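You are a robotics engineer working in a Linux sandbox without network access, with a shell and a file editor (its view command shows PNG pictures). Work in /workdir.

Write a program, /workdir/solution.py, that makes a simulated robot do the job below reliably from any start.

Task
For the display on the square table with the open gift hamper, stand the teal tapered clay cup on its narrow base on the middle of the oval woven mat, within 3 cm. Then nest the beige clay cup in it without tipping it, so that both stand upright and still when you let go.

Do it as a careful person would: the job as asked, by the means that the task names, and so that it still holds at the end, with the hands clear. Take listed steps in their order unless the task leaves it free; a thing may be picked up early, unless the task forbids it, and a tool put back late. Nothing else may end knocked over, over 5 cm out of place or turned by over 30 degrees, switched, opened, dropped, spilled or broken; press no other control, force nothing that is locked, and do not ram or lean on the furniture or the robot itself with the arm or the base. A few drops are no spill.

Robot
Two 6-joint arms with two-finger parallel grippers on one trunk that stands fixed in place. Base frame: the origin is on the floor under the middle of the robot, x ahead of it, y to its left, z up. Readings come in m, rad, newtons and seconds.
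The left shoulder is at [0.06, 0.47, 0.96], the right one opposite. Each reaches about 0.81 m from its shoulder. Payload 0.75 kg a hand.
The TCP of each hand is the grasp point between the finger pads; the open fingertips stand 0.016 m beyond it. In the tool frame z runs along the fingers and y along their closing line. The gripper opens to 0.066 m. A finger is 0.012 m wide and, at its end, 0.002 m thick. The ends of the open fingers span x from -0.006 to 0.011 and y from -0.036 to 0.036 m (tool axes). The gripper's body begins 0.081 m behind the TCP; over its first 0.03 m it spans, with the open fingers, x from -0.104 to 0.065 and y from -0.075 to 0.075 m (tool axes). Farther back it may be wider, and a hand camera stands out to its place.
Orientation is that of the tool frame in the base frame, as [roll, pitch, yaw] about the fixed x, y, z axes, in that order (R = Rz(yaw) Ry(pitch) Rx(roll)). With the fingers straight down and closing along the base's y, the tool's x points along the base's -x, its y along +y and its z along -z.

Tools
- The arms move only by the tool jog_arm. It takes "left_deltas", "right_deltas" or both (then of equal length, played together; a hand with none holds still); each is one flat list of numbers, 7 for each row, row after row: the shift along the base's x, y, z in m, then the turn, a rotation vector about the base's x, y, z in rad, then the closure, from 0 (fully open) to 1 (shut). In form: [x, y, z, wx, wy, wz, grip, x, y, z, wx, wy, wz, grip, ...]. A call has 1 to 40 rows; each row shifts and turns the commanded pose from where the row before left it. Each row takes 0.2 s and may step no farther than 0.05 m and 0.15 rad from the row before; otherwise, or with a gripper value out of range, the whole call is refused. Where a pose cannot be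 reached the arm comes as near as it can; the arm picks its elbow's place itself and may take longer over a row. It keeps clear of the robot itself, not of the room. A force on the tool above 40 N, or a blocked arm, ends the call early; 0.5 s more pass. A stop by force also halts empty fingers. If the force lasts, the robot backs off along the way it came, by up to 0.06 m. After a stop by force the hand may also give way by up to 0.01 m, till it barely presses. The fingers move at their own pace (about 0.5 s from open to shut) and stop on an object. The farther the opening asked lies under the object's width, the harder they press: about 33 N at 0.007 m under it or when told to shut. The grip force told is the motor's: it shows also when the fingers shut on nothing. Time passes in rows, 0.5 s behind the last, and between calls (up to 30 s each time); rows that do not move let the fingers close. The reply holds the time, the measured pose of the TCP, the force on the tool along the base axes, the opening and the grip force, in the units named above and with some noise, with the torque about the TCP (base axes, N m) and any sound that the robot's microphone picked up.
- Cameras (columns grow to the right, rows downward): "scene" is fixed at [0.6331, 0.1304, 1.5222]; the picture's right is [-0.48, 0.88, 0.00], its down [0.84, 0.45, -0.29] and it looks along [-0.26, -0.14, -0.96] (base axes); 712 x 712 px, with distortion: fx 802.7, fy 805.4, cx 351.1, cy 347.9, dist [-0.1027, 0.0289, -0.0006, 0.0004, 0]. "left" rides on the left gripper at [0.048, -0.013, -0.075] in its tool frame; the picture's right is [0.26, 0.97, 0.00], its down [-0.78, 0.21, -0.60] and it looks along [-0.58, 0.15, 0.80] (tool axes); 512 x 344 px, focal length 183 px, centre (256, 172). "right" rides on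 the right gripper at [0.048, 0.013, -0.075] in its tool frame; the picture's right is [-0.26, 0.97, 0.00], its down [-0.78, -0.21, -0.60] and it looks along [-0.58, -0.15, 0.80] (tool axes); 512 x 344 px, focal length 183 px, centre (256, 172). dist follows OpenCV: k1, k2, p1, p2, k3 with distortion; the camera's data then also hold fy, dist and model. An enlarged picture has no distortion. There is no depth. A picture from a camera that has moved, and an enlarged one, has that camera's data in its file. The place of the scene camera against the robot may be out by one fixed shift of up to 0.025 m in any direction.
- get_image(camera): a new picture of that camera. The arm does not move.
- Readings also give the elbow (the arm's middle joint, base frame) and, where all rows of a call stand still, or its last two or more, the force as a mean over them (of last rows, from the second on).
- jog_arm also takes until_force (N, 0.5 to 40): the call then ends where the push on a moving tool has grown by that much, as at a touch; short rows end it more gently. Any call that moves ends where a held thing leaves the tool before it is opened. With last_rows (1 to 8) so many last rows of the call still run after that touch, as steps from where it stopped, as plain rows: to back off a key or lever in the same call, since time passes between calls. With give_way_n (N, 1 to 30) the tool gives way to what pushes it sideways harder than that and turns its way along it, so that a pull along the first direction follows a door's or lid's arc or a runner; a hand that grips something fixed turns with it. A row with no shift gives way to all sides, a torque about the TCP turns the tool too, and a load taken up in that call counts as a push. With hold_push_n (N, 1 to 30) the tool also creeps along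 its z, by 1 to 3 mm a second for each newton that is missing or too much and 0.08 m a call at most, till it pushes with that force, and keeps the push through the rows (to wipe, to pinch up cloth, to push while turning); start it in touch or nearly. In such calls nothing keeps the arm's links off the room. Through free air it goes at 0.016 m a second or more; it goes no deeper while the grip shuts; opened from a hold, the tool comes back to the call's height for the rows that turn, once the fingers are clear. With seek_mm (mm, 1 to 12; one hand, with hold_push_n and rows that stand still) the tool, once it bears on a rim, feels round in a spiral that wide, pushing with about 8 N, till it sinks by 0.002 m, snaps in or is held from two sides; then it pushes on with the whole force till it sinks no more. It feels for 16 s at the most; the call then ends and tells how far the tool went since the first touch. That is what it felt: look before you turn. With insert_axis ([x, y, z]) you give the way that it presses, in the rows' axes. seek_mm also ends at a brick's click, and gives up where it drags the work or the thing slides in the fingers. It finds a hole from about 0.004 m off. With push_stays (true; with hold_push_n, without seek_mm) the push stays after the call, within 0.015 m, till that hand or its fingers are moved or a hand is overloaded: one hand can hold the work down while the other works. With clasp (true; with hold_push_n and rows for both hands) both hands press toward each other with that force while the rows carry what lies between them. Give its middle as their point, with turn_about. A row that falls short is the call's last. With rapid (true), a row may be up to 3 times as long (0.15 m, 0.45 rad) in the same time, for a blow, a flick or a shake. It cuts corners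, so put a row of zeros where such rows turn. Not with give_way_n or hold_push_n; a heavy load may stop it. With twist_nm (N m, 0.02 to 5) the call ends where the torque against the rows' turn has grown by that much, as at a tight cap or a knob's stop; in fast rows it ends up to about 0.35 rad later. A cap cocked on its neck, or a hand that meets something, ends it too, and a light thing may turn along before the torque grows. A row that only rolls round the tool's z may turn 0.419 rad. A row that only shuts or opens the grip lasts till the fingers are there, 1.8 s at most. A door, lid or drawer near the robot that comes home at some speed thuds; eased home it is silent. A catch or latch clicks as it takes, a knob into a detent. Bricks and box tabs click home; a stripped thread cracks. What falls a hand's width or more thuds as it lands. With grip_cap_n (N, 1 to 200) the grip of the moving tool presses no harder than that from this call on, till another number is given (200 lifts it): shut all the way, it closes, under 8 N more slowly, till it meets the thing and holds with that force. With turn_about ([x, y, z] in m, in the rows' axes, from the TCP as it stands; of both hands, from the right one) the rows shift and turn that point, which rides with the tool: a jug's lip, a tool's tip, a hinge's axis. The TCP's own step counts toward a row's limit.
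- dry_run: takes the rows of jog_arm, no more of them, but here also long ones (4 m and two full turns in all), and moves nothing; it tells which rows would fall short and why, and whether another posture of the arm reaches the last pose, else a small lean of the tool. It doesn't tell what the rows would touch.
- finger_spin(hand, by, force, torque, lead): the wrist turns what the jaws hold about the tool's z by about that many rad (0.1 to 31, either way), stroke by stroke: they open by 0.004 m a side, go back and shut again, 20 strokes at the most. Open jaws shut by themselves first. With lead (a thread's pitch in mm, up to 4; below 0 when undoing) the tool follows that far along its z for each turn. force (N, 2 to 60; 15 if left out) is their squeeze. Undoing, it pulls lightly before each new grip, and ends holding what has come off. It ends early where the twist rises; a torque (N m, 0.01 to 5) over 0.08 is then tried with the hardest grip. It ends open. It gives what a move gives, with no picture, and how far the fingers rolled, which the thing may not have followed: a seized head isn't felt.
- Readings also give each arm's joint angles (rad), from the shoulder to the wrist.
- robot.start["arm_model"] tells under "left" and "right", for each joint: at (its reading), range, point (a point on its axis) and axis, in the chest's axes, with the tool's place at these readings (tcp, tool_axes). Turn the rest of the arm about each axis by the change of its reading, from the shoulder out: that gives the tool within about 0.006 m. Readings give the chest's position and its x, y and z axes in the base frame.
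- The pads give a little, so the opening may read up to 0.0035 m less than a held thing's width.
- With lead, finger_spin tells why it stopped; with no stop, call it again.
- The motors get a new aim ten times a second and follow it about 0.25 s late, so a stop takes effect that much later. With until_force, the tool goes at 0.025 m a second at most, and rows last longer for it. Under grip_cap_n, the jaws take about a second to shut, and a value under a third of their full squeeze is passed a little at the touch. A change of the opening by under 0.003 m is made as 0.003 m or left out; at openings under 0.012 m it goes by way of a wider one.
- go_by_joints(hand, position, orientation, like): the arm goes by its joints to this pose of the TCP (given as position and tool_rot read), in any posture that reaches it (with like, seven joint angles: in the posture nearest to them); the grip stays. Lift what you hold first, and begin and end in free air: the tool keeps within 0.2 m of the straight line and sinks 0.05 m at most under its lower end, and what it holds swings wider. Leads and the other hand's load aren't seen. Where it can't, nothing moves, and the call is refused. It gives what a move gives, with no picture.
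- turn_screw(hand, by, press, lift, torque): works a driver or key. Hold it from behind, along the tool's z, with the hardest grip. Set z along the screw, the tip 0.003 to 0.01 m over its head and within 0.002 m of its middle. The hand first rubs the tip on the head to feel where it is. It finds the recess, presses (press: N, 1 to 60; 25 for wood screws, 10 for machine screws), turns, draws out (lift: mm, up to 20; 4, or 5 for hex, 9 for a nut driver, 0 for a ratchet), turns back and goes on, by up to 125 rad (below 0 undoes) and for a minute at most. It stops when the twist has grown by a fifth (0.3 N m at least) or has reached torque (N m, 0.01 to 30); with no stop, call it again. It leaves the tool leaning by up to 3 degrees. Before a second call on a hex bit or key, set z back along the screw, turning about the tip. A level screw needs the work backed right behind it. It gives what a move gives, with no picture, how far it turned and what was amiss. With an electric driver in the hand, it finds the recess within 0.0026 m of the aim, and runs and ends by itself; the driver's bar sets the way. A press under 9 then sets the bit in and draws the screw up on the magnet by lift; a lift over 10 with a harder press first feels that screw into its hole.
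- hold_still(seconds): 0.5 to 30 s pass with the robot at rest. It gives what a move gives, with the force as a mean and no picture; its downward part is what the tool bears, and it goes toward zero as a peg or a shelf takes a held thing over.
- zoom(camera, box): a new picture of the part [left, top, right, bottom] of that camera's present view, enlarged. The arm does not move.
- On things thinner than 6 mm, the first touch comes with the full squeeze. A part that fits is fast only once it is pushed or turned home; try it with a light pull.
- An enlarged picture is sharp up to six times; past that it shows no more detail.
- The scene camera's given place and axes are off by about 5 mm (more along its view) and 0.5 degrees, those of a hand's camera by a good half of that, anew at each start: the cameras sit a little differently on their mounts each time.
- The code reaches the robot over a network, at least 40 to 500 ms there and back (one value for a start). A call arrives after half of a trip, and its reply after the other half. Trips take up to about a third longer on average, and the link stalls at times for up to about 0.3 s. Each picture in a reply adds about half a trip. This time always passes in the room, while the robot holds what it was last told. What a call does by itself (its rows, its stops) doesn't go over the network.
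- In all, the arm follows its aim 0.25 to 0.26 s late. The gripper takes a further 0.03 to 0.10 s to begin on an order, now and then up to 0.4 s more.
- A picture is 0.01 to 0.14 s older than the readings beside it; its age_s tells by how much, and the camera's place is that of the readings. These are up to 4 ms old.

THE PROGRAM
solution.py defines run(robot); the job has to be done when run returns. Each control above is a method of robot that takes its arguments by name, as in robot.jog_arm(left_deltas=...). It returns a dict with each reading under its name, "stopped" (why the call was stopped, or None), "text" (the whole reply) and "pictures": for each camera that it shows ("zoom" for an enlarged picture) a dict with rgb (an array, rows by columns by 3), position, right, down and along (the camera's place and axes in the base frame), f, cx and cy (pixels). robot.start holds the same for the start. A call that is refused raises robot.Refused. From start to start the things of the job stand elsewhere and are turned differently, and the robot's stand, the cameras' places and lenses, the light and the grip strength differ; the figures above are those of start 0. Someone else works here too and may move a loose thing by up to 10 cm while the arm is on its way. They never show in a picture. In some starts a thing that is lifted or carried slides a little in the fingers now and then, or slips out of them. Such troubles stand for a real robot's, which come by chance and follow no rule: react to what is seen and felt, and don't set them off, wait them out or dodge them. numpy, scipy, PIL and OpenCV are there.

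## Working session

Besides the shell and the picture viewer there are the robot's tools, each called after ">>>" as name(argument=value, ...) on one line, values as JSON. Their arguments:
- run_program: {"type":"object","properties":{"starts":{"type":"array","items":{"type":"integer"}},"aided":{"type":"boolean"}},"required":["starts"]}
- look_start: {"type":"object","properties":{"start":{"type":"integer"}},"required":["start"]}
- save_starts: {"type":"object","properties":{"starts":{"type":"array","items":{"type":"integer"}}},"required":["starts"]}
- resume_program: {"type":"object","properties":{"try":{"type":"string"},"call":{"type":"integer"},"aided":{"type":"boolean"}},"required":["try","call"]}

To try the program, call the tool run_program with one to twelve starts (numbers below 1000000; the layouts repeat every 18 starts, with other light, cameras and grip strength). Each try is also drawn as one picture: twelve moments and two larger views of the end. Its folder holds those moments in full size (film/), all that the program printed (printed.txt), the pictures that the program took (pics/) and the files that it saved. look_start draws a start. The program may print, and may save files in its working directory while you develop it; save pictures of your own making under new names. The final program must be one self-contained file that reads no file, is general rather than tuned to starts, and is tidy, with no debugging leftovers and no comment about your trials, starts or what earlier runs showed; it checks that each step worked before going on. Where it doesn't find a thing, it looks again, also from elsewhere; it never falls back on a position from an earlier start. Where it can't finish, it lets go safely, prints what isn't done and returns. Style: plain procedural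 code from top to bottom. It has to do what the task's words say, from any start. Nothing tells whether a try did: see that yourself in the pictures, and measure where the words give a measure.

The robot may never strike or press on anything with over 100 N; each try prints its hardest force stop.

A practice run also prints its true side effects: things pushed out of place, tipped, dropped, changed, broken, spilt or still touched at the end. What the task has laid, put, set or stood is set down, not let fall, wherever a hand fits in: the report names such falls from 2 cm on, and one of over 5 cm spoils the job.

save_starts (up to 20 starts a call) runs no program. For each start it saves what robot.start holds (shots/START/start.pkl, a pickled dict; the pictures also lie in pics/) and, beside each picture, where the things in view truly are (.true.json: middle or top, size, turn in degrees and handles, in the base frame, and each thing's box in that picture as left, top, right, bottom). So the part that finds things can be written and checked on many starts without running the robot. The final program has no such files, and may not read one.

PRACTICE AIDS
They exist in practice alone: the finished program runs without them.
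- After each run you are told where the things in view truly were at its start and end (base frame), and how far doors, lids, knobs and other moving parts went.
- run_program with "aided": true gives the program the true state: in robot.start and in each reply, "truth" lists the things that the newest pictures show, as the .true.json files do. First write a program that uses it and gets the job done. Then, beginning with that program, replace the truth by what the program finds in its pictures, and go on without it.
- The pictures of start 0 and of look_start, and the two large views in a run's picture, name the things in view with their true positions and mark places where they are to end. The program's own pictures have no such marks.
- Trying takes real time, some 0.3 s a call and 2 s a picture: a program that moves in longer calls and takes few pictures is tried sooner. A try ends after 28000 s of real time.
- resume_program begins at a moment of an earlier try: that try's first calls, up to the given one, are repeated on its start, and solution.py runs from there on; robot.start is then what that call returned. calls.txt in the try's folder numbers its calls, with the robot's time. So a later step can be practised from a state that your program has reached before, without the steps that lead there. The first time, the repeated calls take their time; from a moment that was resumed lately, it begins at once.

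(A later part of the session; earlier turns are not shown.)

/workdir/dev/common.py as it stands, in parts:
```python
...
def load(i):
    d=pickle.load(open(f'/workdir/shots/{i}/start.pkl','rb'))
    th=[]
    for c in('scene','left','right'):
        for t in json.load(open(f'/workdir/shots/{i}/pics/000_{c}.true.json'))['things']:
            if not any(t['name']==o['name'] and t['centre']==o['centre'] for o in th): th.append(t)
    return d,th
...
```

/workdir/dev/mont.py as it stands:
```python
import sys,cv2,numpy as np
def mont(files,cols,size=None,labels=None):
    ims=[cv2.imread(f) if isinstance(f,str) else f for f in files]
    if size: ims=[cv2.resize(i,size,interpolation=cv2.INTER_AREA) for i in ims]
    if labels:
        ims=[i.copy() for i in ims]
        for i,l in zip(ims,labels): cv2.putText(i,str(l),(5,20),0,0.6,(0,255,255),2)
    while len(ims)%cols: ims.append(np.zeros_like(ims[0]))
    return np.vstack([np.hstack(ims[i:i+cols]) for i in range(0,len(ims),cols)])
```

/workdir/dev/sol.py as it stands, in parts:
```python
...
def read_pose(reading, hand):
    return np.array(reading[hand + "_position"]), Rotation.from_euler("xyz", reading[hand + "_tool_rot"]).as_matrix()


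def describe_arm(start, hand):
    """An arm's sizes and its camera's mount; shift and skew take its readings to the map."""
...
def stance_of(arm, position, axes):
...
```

```bash
cd /workdir && awk '/^#8[5-9] /,/^#124 /' runs/012_start7/log.txt | grep -v "look" | cut -c1-170 | sed 's/stopped.*/STOP/'
```

```text
#85 127.6s r 2 rows d=[ -4.  -1. -22.] -> [0.3967, 0.0397, 0.8053] err [ 0. -1.  0.] deg [-0.  0.  0.] F [-17.4, -24.4, 0.5] w 0.0030/33N 
#86 128.9s r 3 rows d=[ -0.   1. -34.] -> [0.3976, 0.0404, 0.7721] err [ 1. -0.  1.] deg [-0.  0. -0.] F [-12.0, -18.5, 3.6] w 0.0030/33N 
#87 get_image right [0.431, 0.052, 0.667] t0 y-149 [0.43, 0.051, 0.733] t1 y144
    spot beige rim [0.4346 0.046  0.7771] moved [0.2 0.2 0.4] tilt [-0.9  0.7] val 0.45 seen 0.59 sharp 1.05 tint 0.64
#88 130.7s r 1 rows d=[-1.  0. -6.] -> [0.3964, 0.0415, 0.7614] err [ 0.  1. -5.] deg [-0. -0. -0.] F [8.9, 13.1, -0.3] w 0.0030/33N 
#89 131.5s r 1 rows d=[-0. -1. -4.] -> [0.3952, 0.0401, 0.7565] err [-1. -0. -0.] deg [-0.  0. -0.] F [9.2, 13.5, -1.5] w 0.0030/32N 
#90 133.3s r 30 rows d=[  0.   0. -36.] -> [0.3956, 0.0407, 0.7567] err [ 0.  1. 36.] deg [ 0. -0.  0.] F [0.1, 0.9, -0.8] w 0.0030/33N STOP
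#91 135.5s r 30 rows d=[  0.   0. -36.] -> [0.3962, 0.0417, 0.7559] err [ 1.  1. 35.] deg [ 0. -0.  0.] F [7.7, 12.6, -2.0] w 0.0030/33N STOP
#92 get_image right [0.431, 0.052, 0.667] t0 y-149 [0.43, 0.053, 0.719] t1 y143
    SETDOWN aim [0.4333 0.0459 0.7537] high 7.9
  ** d+8
#93 137.5s r 2 rows d=[0. 0. 0.] -> [0.3958, 0.0412, 0.7557] err [-0. -1. -0.] deg [ 0.  0. -0.] F [0.0, -0.2, 1.2] w 0.0301/0N 
#94 get_image right [0.431, 0.052, 0.667] t0 y-150 [0.431, 0.052, 0.702] t2 y138
    spot beige rim [0.4329 0.0468 0.7487] moved [-0.2 -0.2 -0. ] tilt [ 1.1 -0.1] val 0.56 seen 0.71 sharp 1.17 tint 0.45
#95 139.2s r 2 rows d=[  2.   7. -12.] -> [0.3976, 0.0472, 0.7519] err [-0. -1.  8.] deg [0. 0. 0.] F [-18.0, -27.4, 3.8] w 0.0301/0N 
#96 140.1s r 1 rows d=[ 0.  1. -8.] -> [0.3982, 0.049, 0.7444] err [1. 0. 0.] deg [-0.  0. -0.] F [-18.9, -27.4, 3.8] w 0.0301/0N 
#97 141.4s r 2 rows d=[0. 0. 0.] -> [0.3985, 0.0492, 0.7448] err [0. 0. 0.] deg [ 0. -0. -0.] F [-16.7, -24.8, 3.9] w 0.0039/33N 
#98 142.6s r 3 rows d=[ 0. -0. 25.] -> [0.3952, 0.0441, 0.745] err [ -3.  -5. -24.] deg [-1.  1. -0.] F [5.7, 9.9, -8.3] w 0.0041/33N 
#99 144.1s r 3 rows d=[ 3.  5. 24.] -> [0.3961, 0.0463, 0.7569] err [ -2.  -3. -12.] deg [-1.  1. -0.] F [3.3, 5.3, -10.6] w 0.0039/33N 
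#100 145.2s r 2 rows d=[ 2.  3. 12.] -> [0.4006, 0.0522, 0.7756] err [2. 3. 6.] deg [ 0. -1. -0.] F [16.6, 23.2, -7.9] w 0.0039/33N 
#101 146.2s r 1 rows d=[-2. -3. -6.] -> [0.3982, 0.0493, 0.7712] err [-0.  0.  2.] deg [ 0. -0. -0.] F [18.2, 26.4, -8.7] w 0.0039/33N 
#102 147.4s r 3 rows d=[-1.  4. -2.] -> [0.3989, 0.0541, 0.7805] err [ 1.  1. 11.] deg [ 1. -1.  0.] F [-9.6, -15.6, -2.9] w 0.0039/33N 
#103 148.3s r 1 rows d=[ -1.  -1. -11.] -> [0.4006, 0.0566, 0.784] err [ 3.  3. 15.] deg [ 1. -1. -0.] F [-18.7, -30.3, 0.6] w 0.0039/33N 
#104 149.4s r 2 rows d=[ -3.  -3. -15.] -> [0.3976, 0.056, 0.7738] err [0. 3. 4.] deg [ 1. -0.  0.] F [-4.2, -4.4, 2.9] w 0.0039/33N 
#105 150.3s r 1 rows d=[-0. -3. -4.] -> [0.3963, 0.0532, 0.7683] err [-1.  0. -1.] deg [-0.  0.  0.] F [4.5, 7.9, 3.3] w 0.0039/32N 
#106 get_image right [0.426, 0.054, 0.667] t0 y-140 [0.43, 0.057, 0.725] t3 y140
    spot beige rim [0.4414 0.0522 0.7629] moved [ 9.8  5.3 -9.1] tilt [-1.7  2.8] val 0.42 seen 0.61 sharp 0.94 tint 0.52
#107 151.9s r 1 rows d=[-9. -5.  0.] -> [0.3865, 0.0416, 0.746] err [ -1.  -6. -22.] deg [-2.  1.  0.] F [17.8, 25.8, -7.7] w 0.0039/34N 
#108 153.2s r 3 rows d=[ 1.  6. 26.] -> [0.3856, 0.0457, 0.762] err [ -2.  -2. -10.] deg [-1.  0. -0.] F [12.3, 19.9, -11.1] w 0.0039/33N 
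#109 154.1s r 1 rows d=[ 2.  2. 10.] -> [0.3869, 0.0482, 0.7729] err [-1.  0.  1.] deg [-0. -0. -0.] F [17.6, 28.7, -9.8] w 0.0039/33N 
#110 154.9s r 1 rows d=[  1.  -0. -10.] -> [0.3878, 0.0508, 0.7754] err [ 0.  3. 12.] deg [ 1. -1.  0.] F [6.0, 9.5, -4.1] w 0.0039/33N 
#111 156.0s r 2 rows d=[ -0.  -3. -12.] -> [0.3898, 0.0517, 0.7752] err [ 2.  4. 12.] deg [ 1. -1.  0.] F [8.1, 12.0, 0.8] w 0.0039/32N 
#112 157.1s r 2 rows d=[ -2.  -4. -12.] -> [0.3882, 0.0477, 0.7681] err [ 1. -0.  5.] deg [ 0. -0. -0.] F [-15.9, -24.7, 2.4] w 0.0039/33N 
#113 157.9s r 1 rows d=[-1.  0. -5.] -> [0.3877, 0.0468, 0.7631] err [ 0. -1. -0.] deg [-0.  0. -0.] F [-14.2, -21.4, 4.3] w 0.0039/33N 
#114 159.8s r 30 rows d=[  0.   0. -36.] -> [0.3891, 0.0486, 0.7623] err [ 1.  2. 35.] deg [ 0. -0.  0.] F [8.2, 13.2, -1.1] w 0.0039/33N STOP
#115 160.9s r 30 rows d=[  0.   0. -36.] -> [0.3873, 0.0461, 0.7613] err [-2. -2. 35.] deg [-1.  0. -0.] F [-5.6, -8.5, 1.2] w 0.0039/33N STOP
#116 get_image right [0.427, 0.057, 0.669] t4 y-149 [0.423, 0.051, 0.72] t3 y140
    SETDOWN aim [0.4329 0.0468 0.7512] high 7.1
  ** d+7
#117 162.4s r 2 rows d=[0. 0. 0.] -> [0.3874, 0.0457, 0.7614] err [ 0. -0.  0.] deg [-0.  0.  0.] F [-11.4, -18.3, 0.5] w 0.0299/0N 
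#118 get_image right [0.429, 0.059, 0.667] t0 y-148 [0.429, 0.059, 0.703] t4 y140
    spot beige rim [0.4332 0.0567 0.7471] moved [ 0.6 11.8  0.9] tilt [-3.6  0.5] val 0.58 seen 0.70 sharp 1.19 tint 0.59
#119 164.6s r 4 rows d=[ 0.  0. 50.] -> [0.3849, 0.042, 0.7905] err [ -3.  -4. -21.] deg [-2.  1.  0.] F [-1.6, -2.9, -8.0] w 0.0299/0N 
#120 165.6s r 2 rows d=[ 3.  4. 21.] -> [0.3881, 0.047, 0.8111] err [ 1.  1. -0.] deg [-0.  0. -0.] F [-1.7, -1.7, -9.0] w 0.0299/0N 
#121 166.9s r 2 rows d=[0. 0. 0.] -> [0.3888, 0.0482, 0.8148] err [1. 1. 4.] deg [ 0. -0.  0.] F [12.8, 21.1, -4.7] w 0.0439/0N 
#122 172.8s r 26 rows d=[-252. -232.  166.] -> [0.1414, -0.1781, 1.0009] err [ 5.  6. 20.] deg [-4.  4. -0.] F [2.0, 0.6, -9.4] w 0.0439/0N 
#123 get_image scene [0.429, 0.059, 0.667] t0 y-148 [0.429, 0.059, 0.703] t4 y140
#124 zoom scene [0.429, 0.059, 0.667] t0 y-148 [0.429, 0.059, 0.703] t4 y140
```

```bash
cd /workdir && cat > dev/dips.py <<'EOF'
import sys,re
for run in sys.argv[1:]:
    L=open(f'/workdir/runs/{run}/log.txt').read().split('\n'); print(run)
    for i,l in enumerate(L):
        if 'SETDOWN' in l:
            def st(l):
                c=re.findall(r'\[([^\]]*)\] t(\d+) y(-?\d+)',l)
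                if len(c)<2: return None
                p=[[float(x) for x in k[0].split(',')] for k in c]
                if abs(p[0][0]-p[1][0])+abs(p[0][1]-p[1][1])>.04: return None
                return 'teal (%.0f %.0f) t%s y%s | off (%+.0f %+.0f) rise %.0f t%s rel %+.0f'%(1000*p[0][0],1000*p[0][1],c[0][1],c[0][2],1000*(p[1][0]-p[0][0]),1000*(p[1][1]-p[0][1]),1000*(p[1][2]-p[0][2]),c[1][1],(int(c[1][2])-int(c[0][2])+18)%36-18)
            a=st(L[i-1])
            if not a: continue
            aim=float(l.split(']')[0].split()[-1])
            nx=[m for m in L[i+1:i+8] if 'get_image' in m]; sp=[m for m in L[i+1:i+8] if 'spot beige' in m]
            est=1000*(float(sp[0].split(']')[0].split()[-1])-aim) if sp else 99
            print(' ',L[i-1].split()[0],L[i-1].split()[2][0],a,'high',l.split()[-1],'=>',nx and st(nx[0]),'est %+.1f'%est)
EOF
python dev/dips.py 012_start4 012_start5 012_start7; awk '/^#26[2-9] /,/^#268 /' runs/012_start7/log.txt | head -12 | grep -v "look" | cut -c1-170
```

```text
012_start4
  #84 r teal (470 -23) t2 y52 | off (-1 -3) rise 46 t2 rel -18 high 3.2 => teal (470 -22) t0 y52 | off (+0 +0) rise 45 t4 rel -18 est +1.8
  #100 r teal (469 -24) t3 y51 | off (+0 +4) rise 48 t1 rel -12 high 5.8 => teal (468 -26) t0 y48 | off (+0 +0) rise 34 t0 rel +0 est -18.1
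012_start5
  #141 r teal (460 -2) t0 y-35 | off (+2 -1) rise 54 t1 rel -8 high 7.6 => teal (460 -1) t0 y-35 | off (+0 -1) rise 35 t2 rel +0 est -10.8
012_start7
  #92 r teal (431 52) t0 y-149 | off (-1 +1) rise 52 t1 rel +4 high 7.9 => teal (431 52) t0 y-150 | off (+0 +0) rise 35 t2 rel +0 est -5.0
  #116 r teal (427 57) t4 y-149 | off (-4 -6) rise 51 t3 rel +1 high 7.1 => teal (429 59) t0 y-148 | off (+0 +0) rise 36 t4 rel +0 est -4.1
  #175 l teal (429 62) t1 y-153 | off (-1 +0) rise 37 t2 rel +0 high 0.9 => teal (429 61) t0 y-153 | off (+0 +0) rise 34 t0 rel +0 est -3.1
  #190 l teal (434 61) t4 y-161 | off (-2 +1) rise 35 t2 rel +0 high 0.3 => teal (437 59) t0 y-161 | off (+0 +0) rise 35 t2 rel +0 est -1.1
  #205 l teal (438 61) t3 y-167 | off (-2 -1) rise 37 t1 rel -2 high 4.4 => teal (440 62) t0 y-168 | off (+0 -1) rise 36 t3 rel +0 est -0.5
  #222 l teal (443 62) t2 y-176 | off (+0 -1) rise 35 t2 rel +0 high 2.0 => teal (444 64) t0 y-176 | off (+0 -1) rise 36 t3 rel +0 est +1.2
  #237 l teal (446 65) t1 y178 | off (-1 -1) rise 38 t2 rel -1 high 3.7 => teal (446 65) t0 y178 | off (+0 +0) rise 35 t1 rel +0 est -1.0
  #285 r teal (446 65) t2 y177 | off (-2 +0) rise 38 t1 rel +0 high 4.8 => teal (447 66) t0 y177 | off (-1 +0) rise 35 t2 rel +0 est +99.0
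  #327 r teal (445 62) t6 y172 | off (+4 +3) rise 38 t2 rel +1 high 3.1 => teal (441 57) t0 y172 | off (+1 +1) rise 38 t8 rel +0 est +99.0
  #361 l teal (444 51) t6 y161 | off (+2 -4) rise 38 t2 rel +0 high 9.1 => teal (442 55) t0 y161 | off (+1 -1) rise 38 t7 rel +0 est +6.5
  #377 l teal (439 58) t1 y160 | off (+0 -1) rise 35 t1 rel +0 high 4.9 => teal (439 59) t0 y161 | off (+0 -1) rise 36 t2 rel +0 est +3.0
  #392 l teal (444 59) t1 y161 | off (+0 +1) rise 42 t2 rel -7 high 9.1 => teal (445 58) t0 y161 | off (+0 +0) rise 34 t0 rel +0 est +0.0
  #409 l teal (449 55) t5 y149 | off (-2 +2) rise 35 t2 rel +0 high 2.8 => teal (452 53) t0 y149 | off (+0 +0) rise 36 t3 rel +0 est +1.2
  #426 l teal (453 54) t1 y141 | off (+0 -1) rise 35 t1 rel +0 high 1.1 => teal (454 54) t0 y141 | off (+0 +0) rise 35 t2 rel +0 est -0.5
  #560 r teal (437 52) t0 y138 | off (+1 -1) rise 51 t0 rel +16 high 6.3 => teal (437 52) t0 y138 | off (+0 +0) rise 45 t1 rel +16 est -6.6
#262 335.2s r 1 rows d=[ 1. -2.  0.] -> [0.4097, 0.056, 0.7369] err [ 1.  1. -2.] deg [ 0. -0.  0.] F [9.0, 11.4, 0.9] w 0.0439/0N 
#263 336.5s r 2 rows d=[0. 0. 0.] -> [0.4088, 0.055, 0.7361] err [-1. -1. -1.] deg [-0.  0.  0.] F [-14.3, -19.8, 4.3] w 0.0039/33N 
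#264 338.0s r 4 rows d=[-0.  0. 74.] -> [0.404, 0.0476, 0.776] err [ -5.  -7. -34.] deg [-3.  2.  0.] F [-1.5, -1.8, -11.0] w 0.0039/33N 
#265 339.2s r 3 rows d=[ 5.  7. 34.] -> [0.4114, 0.0574, 0.8137] err [3. 2. 4.] deg [ 0. -0. -0.] F [-4.0, -4.7, -10.0] w 0.0039/33N 
#266 340.6s r 1 rows d=[-3. -2. -4.] -> [0.4108, 0.0561, 0.8107] err [2. 1. 1.] deg [ 0. -0. -0.] F [13.0, 17.3, -0.1] w 0.0039/33N stopped in row 1 (right hand): the for
  ** #266!stopped in row 1 (right hand): the force on the to
#267 get_image right [0.447, 0.066, 0.667] t0 y177 [0.446, 0.064, 0.778] t4 y104
    spot beige rim [0.4492 0.0637 0.8202] moved [-5.3 -4.1  1.5] tilt [ 0.3 -5.1] val 0.71 seen 0.41 sharp 1.19 tint 0.50
#268 342.1s r 1 rows d=[-1. -0. -0.] -> [0.4097, 0.0566, 0.8188] err [-0.  1.  8.] deg [ 0. -1.  0.] F [-21.0, -26.5, -0.3] w 0.0039/33N 
#269 343.0s r 1 rows d=[ 0. -1. -8.] -> [0.4092, 0.0561, 0.8097] err [-1.  0. -1.] deg [-0.  0.  0.] F [-22.7, -28.5, -0.9] w 0.0039/33N 
#270 get_image right [0.447, 0.066, 0.667] t0 y177 [0.442, 0.064, 0.775] t2 y105
```

```bash
cd /workdir/dev && cat > t_slack.py <<'EOF'
from common import *
import sol as S, glob
R=[]
for f in sorted(glob.glob('/workdir/runs/01[1-9]_*/log.pkl')):
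    if '012_start2' in f: continue
    L=pickle.load(open(f,'rb')); st=L[0][3]; arms={h:S.describe_arm(st,h) for h in S.HANDS}; last=st
    for n,name,k,r in L:
        if name!='jog_arm': continue
        h='left' if 'left_deltas' in k else 'right'; rows=np.reshape(k[h+'_deltas'],(-1,7)); p,a=S.read_pose(r,h)
        s=S.stance_of(arms[h],p,a); slack=.606-np.hypot(s[1],s[2]-.96); d=rows[:,:3].sum(0)
        e=p-np.array(last[h+'_position'])-d; last=r
        if 'until_force' not in k and p[2]<.86: R.append((slack,np.linalg.norm(r[h+'_contact_force'][:2]),abs(r[h+'_contact_force'][2]),np.linalg.norm(d),np.linalg.norm(e[:2]),abs(e[2]),s[4]))
R=np.array(R)
for lo,hi in zip([0,.015,.025,.035,.05,.07,.1,.15],[.015,.025,.035,.05,.07,.1,.15,.5]):
    q=R[(R[:,0]>=lo)&(R[:,0]<hi)]
    if len(q): s=q[(q[:,3]<.02)&(q[:,3]>0)]; print('slack %.3f-%.3f n=%d  Fxy p90 %.0f max %.0f  Fz p90 %.0f max %.0f | small moves n=%d exy p90 %.1f ez p90 %.1f'%(lo,hi,len(q),np.percentile(q[:,1],90),q[:,1].max(),np.percentile(q[:,2],90),q[:,2].max(),len(s),*(1000*np.percentile(s[:,4:6],90,axis=0) if len(s) else (0,0))))
EOF
python t_slack.py
```

```text
slack 0.000-0.015 n=28  Fxy p90 36 max 39  Fz p90 6 max 8 | small moves n=16 exy p90 8.2 ez p90 9.3
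slack 0.015-0.025 n=49  Fxy p90 33 max 36  Fz p90 10 max 11 | small moves n=23 exy p90 3.3 ez p90 10.5
slack 0.025-0.035 n=55  Fxy p90 32 max 35  Fz p90 8 max 10 | small moves n=30 exy p90 3.4 ez p90 11.1
slack 0.035-0.050 n=33  Fxy p90 29 max 34  Fz p90 9 max 11 | small moves n=17 exy p90 3.8 ez p90 12.1
slack 0.050-0.070 n=90  Fxy p90 23 max 30  Fz p90 10 max 10 | small moves n=67 exy p90 3.7 ez p90 10.1
slack 0.070-0.100 n=191  Fxy p90 21 max 26  Fz p90 10 max 14 | small moves n=96 exy p90 3.1 ez p90 6.3
slack 0.100-0.150 n=191  Fxy p90 20 max 22  Fz p90 11 max 12 | small moves n=107 exy p90 3.6 ez p90 9.2
slack 0.150-0.500 n=106  Fxy p90 12 max 16  Fz p90 12 max 14 | small moves n=74 exy p90 5.4 ez p90 7.4
```

```bash
cd /workdir && for r in 012_start2 012_start4 012_start5 012_start7; do echo $r; grep -B6 SETDOWN runs/$r/log.txt | grep -E "rows|get_image|SETDOWN" | sed -E 's/ err .* F / F /; s/ w 0\.[0-9]+\/[0-9]+N//; s/stopped in row ([0-9]+).*/STOP\1/; s/[0-9.]+s //; s/-> \[[^,]*,[^,]*, /z[/; s/get_image//' | cut -c1-100 | head -$([ $r = 012_start7 ] && echo 6 || echo 18); done; grep -m1 "STOP\|stopped in row.*grown" runs/012_start4/log.txt | cut -c100-; python - <<'EOF'
import pickle
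L=pickle.load(open('/workdir/runs/012_start7/log.pkl','rb'))
for n,name,k,r in L:
    if n in(90,91) and name=='jog_arm': print(r['text'][:400])
EOF
```

```text
012_start2
#34 l 1 rows d=[ 0. -4. -9.] z[0.7158] F [-8.6, 9.9, 8.7] 
#35 l 1 rows d=[-0. -1. -9.] z[0.7074] F [-8.5, 9.1, 8.3] 
#36 l 30 rows d=[  0.   0. -36.] z[0.7038] F [4.9, -3.1, -2.0] STOP11
#37  left [0.429, 0.038, 0.668] t2 y-106 [0.458, -0.145, 0.661] t0 y-142
    SETDOWN aim [0.4033 0.049  0.707 ] high 5.8
#70 l 1 rows d=[-3.  1. -8.] z[0.7174] F [-8.4, 10.9, 4.4] 
#71 l 1 rows d=[ 0. -0. -3.] z[0.7147] F [-5.0, 5.7, 4.9] 
#72 l 1 rows d=[ -0.  -1. -10.] z[0.7054] F [-11.7, 13.8, 8.1] 
#73 l 30 rows d=[  0.   0. -36.] z[0.7055] F [-5.1, 4.3, 0.6] STOP6
#74 l 30 rows d=[  0.   0. -36.] z[0.7054] F [-3.3, 3.3, 0.5] STOP6
#75  left [0.433, 0.054, 0.668] t2 y-106 [0.458, -0.145, 0.661] t0 y-142
    SETDOWN aim [0.4109 0.0476 0.707 ] high 9.5
012_start4
#33 l 2 rows d=[ -4.  -9. -12.] z[0.7178] F [-14.5, 18.4, 5.9] 
#34 l 1 rows d=[-2. -5.  0.] z[0.7172] F [-13.3, 19.1, 6.2] 
#35 l 1 rows d=[ 1.  0. -7.] z[0.7105] F [-13.3, 17.6, 6.8] 
#36 l 30 rows d=[  0.   0. -36.] z[0.7054] F [5.1, -4.3, -1.0] STOP11
#37  left [0.47, -0.021, 0.668] t0 y52 [0.498, -0.202, 0.661] t0 y-127
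    SETDOWN aim [ 0.465  -0.0248  0.707 ] high 3.8
#81 r 1 rows d=[ 1.  0. -4.] z[0.7699] F [-8.6, -9.2, 2.6] 
#82 r 1 rows d=[ 1.  1. -7.] z[0.7604] F [-14.6, -17.4, 3.1] 
#83 r 30 rows d=[  0.   0. -36.] z[0.7569] F [-9.3, -11.9, -0.2] STOP5
#84  right [0.47, -0.023, 0.668] t2 y52 [0.469, -0.026, 0.714] t2 y-146
    SETDOWN aim [ 0.4682 -0.0331  0.751 ] high 3.2
#95 r 1 rows d=[ 1.  0. -9.] z[0.7657] F [-1.8, -0.9, -2.8] 
#96 r 1 rows d=[ -1.  -2. -10.] z[0.7659] F [-1.0, 0.0, 1.5] 
#97 r 1 rows d=[ -3.  -2. -10.] z[0.7578] F [-11.1, -13.6, 2.6] 
#98 r 1 rows d=[-3.  1. -2.] z[0.7555] F [-12.4, -16.5, 3.0] 
#99 r 30 rows d=[  0.   0. -36.] z[0.7525] F [-4.4, -5.0, -0.4] STOP5
#100  right [0.469, -0.024, 0.669] t3 y51 [0.469, -0.02, 0.717] t1 y-141
    SETDOWN aim [ 0.4677 -0.0308  0.7519] high 5.8
012_start5
#35 l 1 rows d=[ 1. -1. -4.] z[0.7194] F [3.8, -6.5, -4.5] 
#36 l 1 rows d=[-1.  2. -5.] z[0.7193] F [-0.4, 0.5, -3.3] 
#37 l 1 rows d=[-0.  3. -5.] z[0.7185] F [-6.2, 7.3, 2.0] 
#38 l 30 rows d=[  0.   0. -36.] z[0.7185] F [-7.5, 10.0, 0.4] STOP5
#39 l 30 rows d=[  0.   0. -36.] z[0.7187] F [0.0, -0.2, -1.0] STOP6
#40  left [0.458, 0.0, 0.679] t1 y-26 [0.497, -0.18, 0.661] t0 y27
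    SETDOWN aim [ 0.447  -0.0069  0.707 ] high 13.4
#50 l 1 rows d=[  2.   0. -11.] z[0.7372] F [-11.8, 6.7, 3.9] 
#51 l 2 rows d=[ -5.  -1. -15.] z[0.7263] F [-5.8, 4.4, 5.0] 
#52 l 1 rows d=[-2.  0. -4.] z[0.7216] F [-16.8, 9.3, 5.3] 
#53 l 1 rows d=[ 1.  0. -8.] z[0.7132] F [-14.4, 8.7, 6.4] 
#54 l 30 rows d=[  0.   0. -36.] z[0.7028] F [-7.4, 4.1, 1.1] STOP11
#55  left [0.579, 0.193, 0.662] t1 y-20 [0.497, -0.18, 0.661] t0 y27
    SETDOWN aim [0.5745 0.1892 0.7061] high -1.7
#92 l 1 rows d=[  1.   1. -10.] z[0.7224] F [-8.6, 10.1, 6.2] 
#93 l 1 rows d=[ -0.   2. -10.] z[0.7114] F [-14.8, 14.5, 5.3] 
#94 l 30 rows d=[  0.   0. -36.] z[0.7043] F [-6.1, 6.8, 1.3] STOP9
#95  left [0.46, -0.002, 0.668] t1 y-35 [0.497, -0.18, 0.661] t0 y27
012_start7
#45 l 2 rows d=[  3.   4. -18.] z[0.7099] F [-12.2, 12.7, 5.6] 
#46 l 1 rows d=[ 3. -0.  0.] z[0.7094] F [-9.9, 9.9, 6.2] 
#47 l 1 rows d=[-0. -0. -7.] z[0.7018] F [-13.4, 12.3, 6.1] 
#48 l 30 rows d=[  0.   0. -36.] z[0.6986] F [-7.1, 6.7, 1.2] STOP8
#49  left [0.432, 0.05, 0.668] t1 y-150 [0.473, -0.135, 0.661] t0 y128
    SETDOWN aim [0.4336 0.0472 0.707 ] high 5.4
clock: 133.3
left_position: [0.1435, 0.1761, 0.9983]
left_tool_rot: [-3.14, 0.085, 1.834]
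left_contact_force: [1.3, -4.0, 3.7]
left_torque: [0.31, 0.11, 0.0]
left_grip_width: 0.0442
left_grasp_force: 0.1
left_joint angles: [1.292, -0.208, 0.0, 2.009, 0.003, 1.255, -0.017]
left_elbow: [0.0589, 0.474, 1.2661]
right_position: [0.3956, 0.0407, 0.7567]
right_tool_rot: [3.013, -0.192, 1.897]
right_conta
clock: 135.5
left_position: [0.1435, 0.1763, 0.9981]
left_tool_rot: [-3.14, 0.085, 1.834]
left_contact_force: [2.2, -2.9, 2.9]
left_torque: [0.29, 0.05, 0.01]
left_grip_width: 0.0442
left_grasp_force: 0.1
left_joint angles: [1.292, -0.208, 0.0, 2.011, 0.003, 1.255, -0.017]
left_elbow: [0.0589, 0.474, 1.2661]
right_position: [0.3962, 0.0417, 0.7559]
right_tool_rot: [3.007, -0.195, 1.899]
right_cont
```

```bash
cd /workdir && for r in 012_start4 012_start5 012_start7; do grep "place" runs/$r/log.txt | sed -E 's/.*place (\[[^]]*\]) \(([0-9]+)\).*/\1(\2)/; s/\. */ /g' | tr '\n' ' ' | tr -s ' ' | cut -c1-700; echo; done; cat runs/012_start4/pics/00*_zoom.json | head -c 700; echo; cat runs/012_start4/pics/000_scene.json | head -c 500; ls runs/012_start4/pics | head -12
```

```text
[-0 -3 -2 ](150) [-0 0 0 ](135) [ 4 -1 0 ](103) [ 3 10 1 ](34) [ -2 -10 -2 ](111) [-0 -1 -2 ](75) [-1 -0 0 ](48) 

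[-17 6 -1 ](63) [ 0 4 -2 ](41) [12 -3 -3 ](43) [ 1 -4 -0 ](21) [-5 -1 5 ](198) [ 1 -3 -1 ](162) [8 4 3 ](28) [-8 -9 -0 ](221) [ 2 -1 -3 ](165) [ 2 -3 1 ](45) 

[ 1 -2 6 ](188) [-2 -0 1 ](209) [ 4 1 -5 ](164) [-1 -2 5 ](168) [ 1 1 -8 ](128) [-2 -2 7 ](51) [ -1 -12 -2 ](117) [3 2 3 ](79) [ 0 -2 -3 ](36) [-7 0 4 ](148) [ 1 -2 -5 ](86) [14 -2 5 ](140) [-9 9 2 ](174) [ 4 -2 -2 ](109) [14 15 2 ](114) [-8 0 -3 ](104) [ 2 -1 1 ](78) [-5 -6 1 ](52) [1 1 3 ](113) [-0 -0 -2 ](109) [-0 0 -0 ](77) [-1 0 -1 ](41) [-15 -8 -0 ](162) [11 5 -0 ](155) [ 1 1 -0 ](116) [ 0 3 -1 ](83) [-1 -8 5 ](44) [-5 -4 -2 ](188) [-1 2 -2 ](174) [ 2 -5 -2 ](88) [-2 1 2 ](44) [-7 -5 -4 ](124) [-2 6 4 ](61) [ 2 -4 -4 ](136) [5 1 4 ](75) [-4 -6 -1 ](21) 

{"position": [0.3452, 0.1235, 1.537], "right": [-0.7699, -0.6382, 0.0], "down": [-0.6202, 0.7482, -0.2358], "along": [0.1505, -0.1816, -0.9718], "f": 4215.6, "cx": -103.0, "cy": 1052.7, "age_s": 0.072}{"position": [0.3452, 0.1235, 1.537], "right": [-0.7699, -0.6382, 0.0], "down": [-0.6202, 0.7482, -0.2358], "along": [0.1505, -0.1816, -0.9718], "f": 3977.1, "cx": 1330.1, "cy": 74.4, "age_s": 0.13}
{"position": [0.3452, 0.1235, 1.537], "right": [-0.7699, -0.6382, 0.0], "down": [-0.6202, 0.7482, -0.2358], "along": [0.1505, -0.1816, -0.9718], "f": 652.4, "cx": 351.1, "cy": 347.9, "fy": 654.6, "dist": [-0.1027, 0.0289, -0.0006, 0.0004, 0], "model": "radial", "age_s": 0.096}000_left.json
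000_left.png
000_right.json
000_right.png
000_scene.json
000_scene.png
004_scene.json
004_scene.png
005_zoom.json
005_zoom.png
006_zoom.json
006_zoom.png
```

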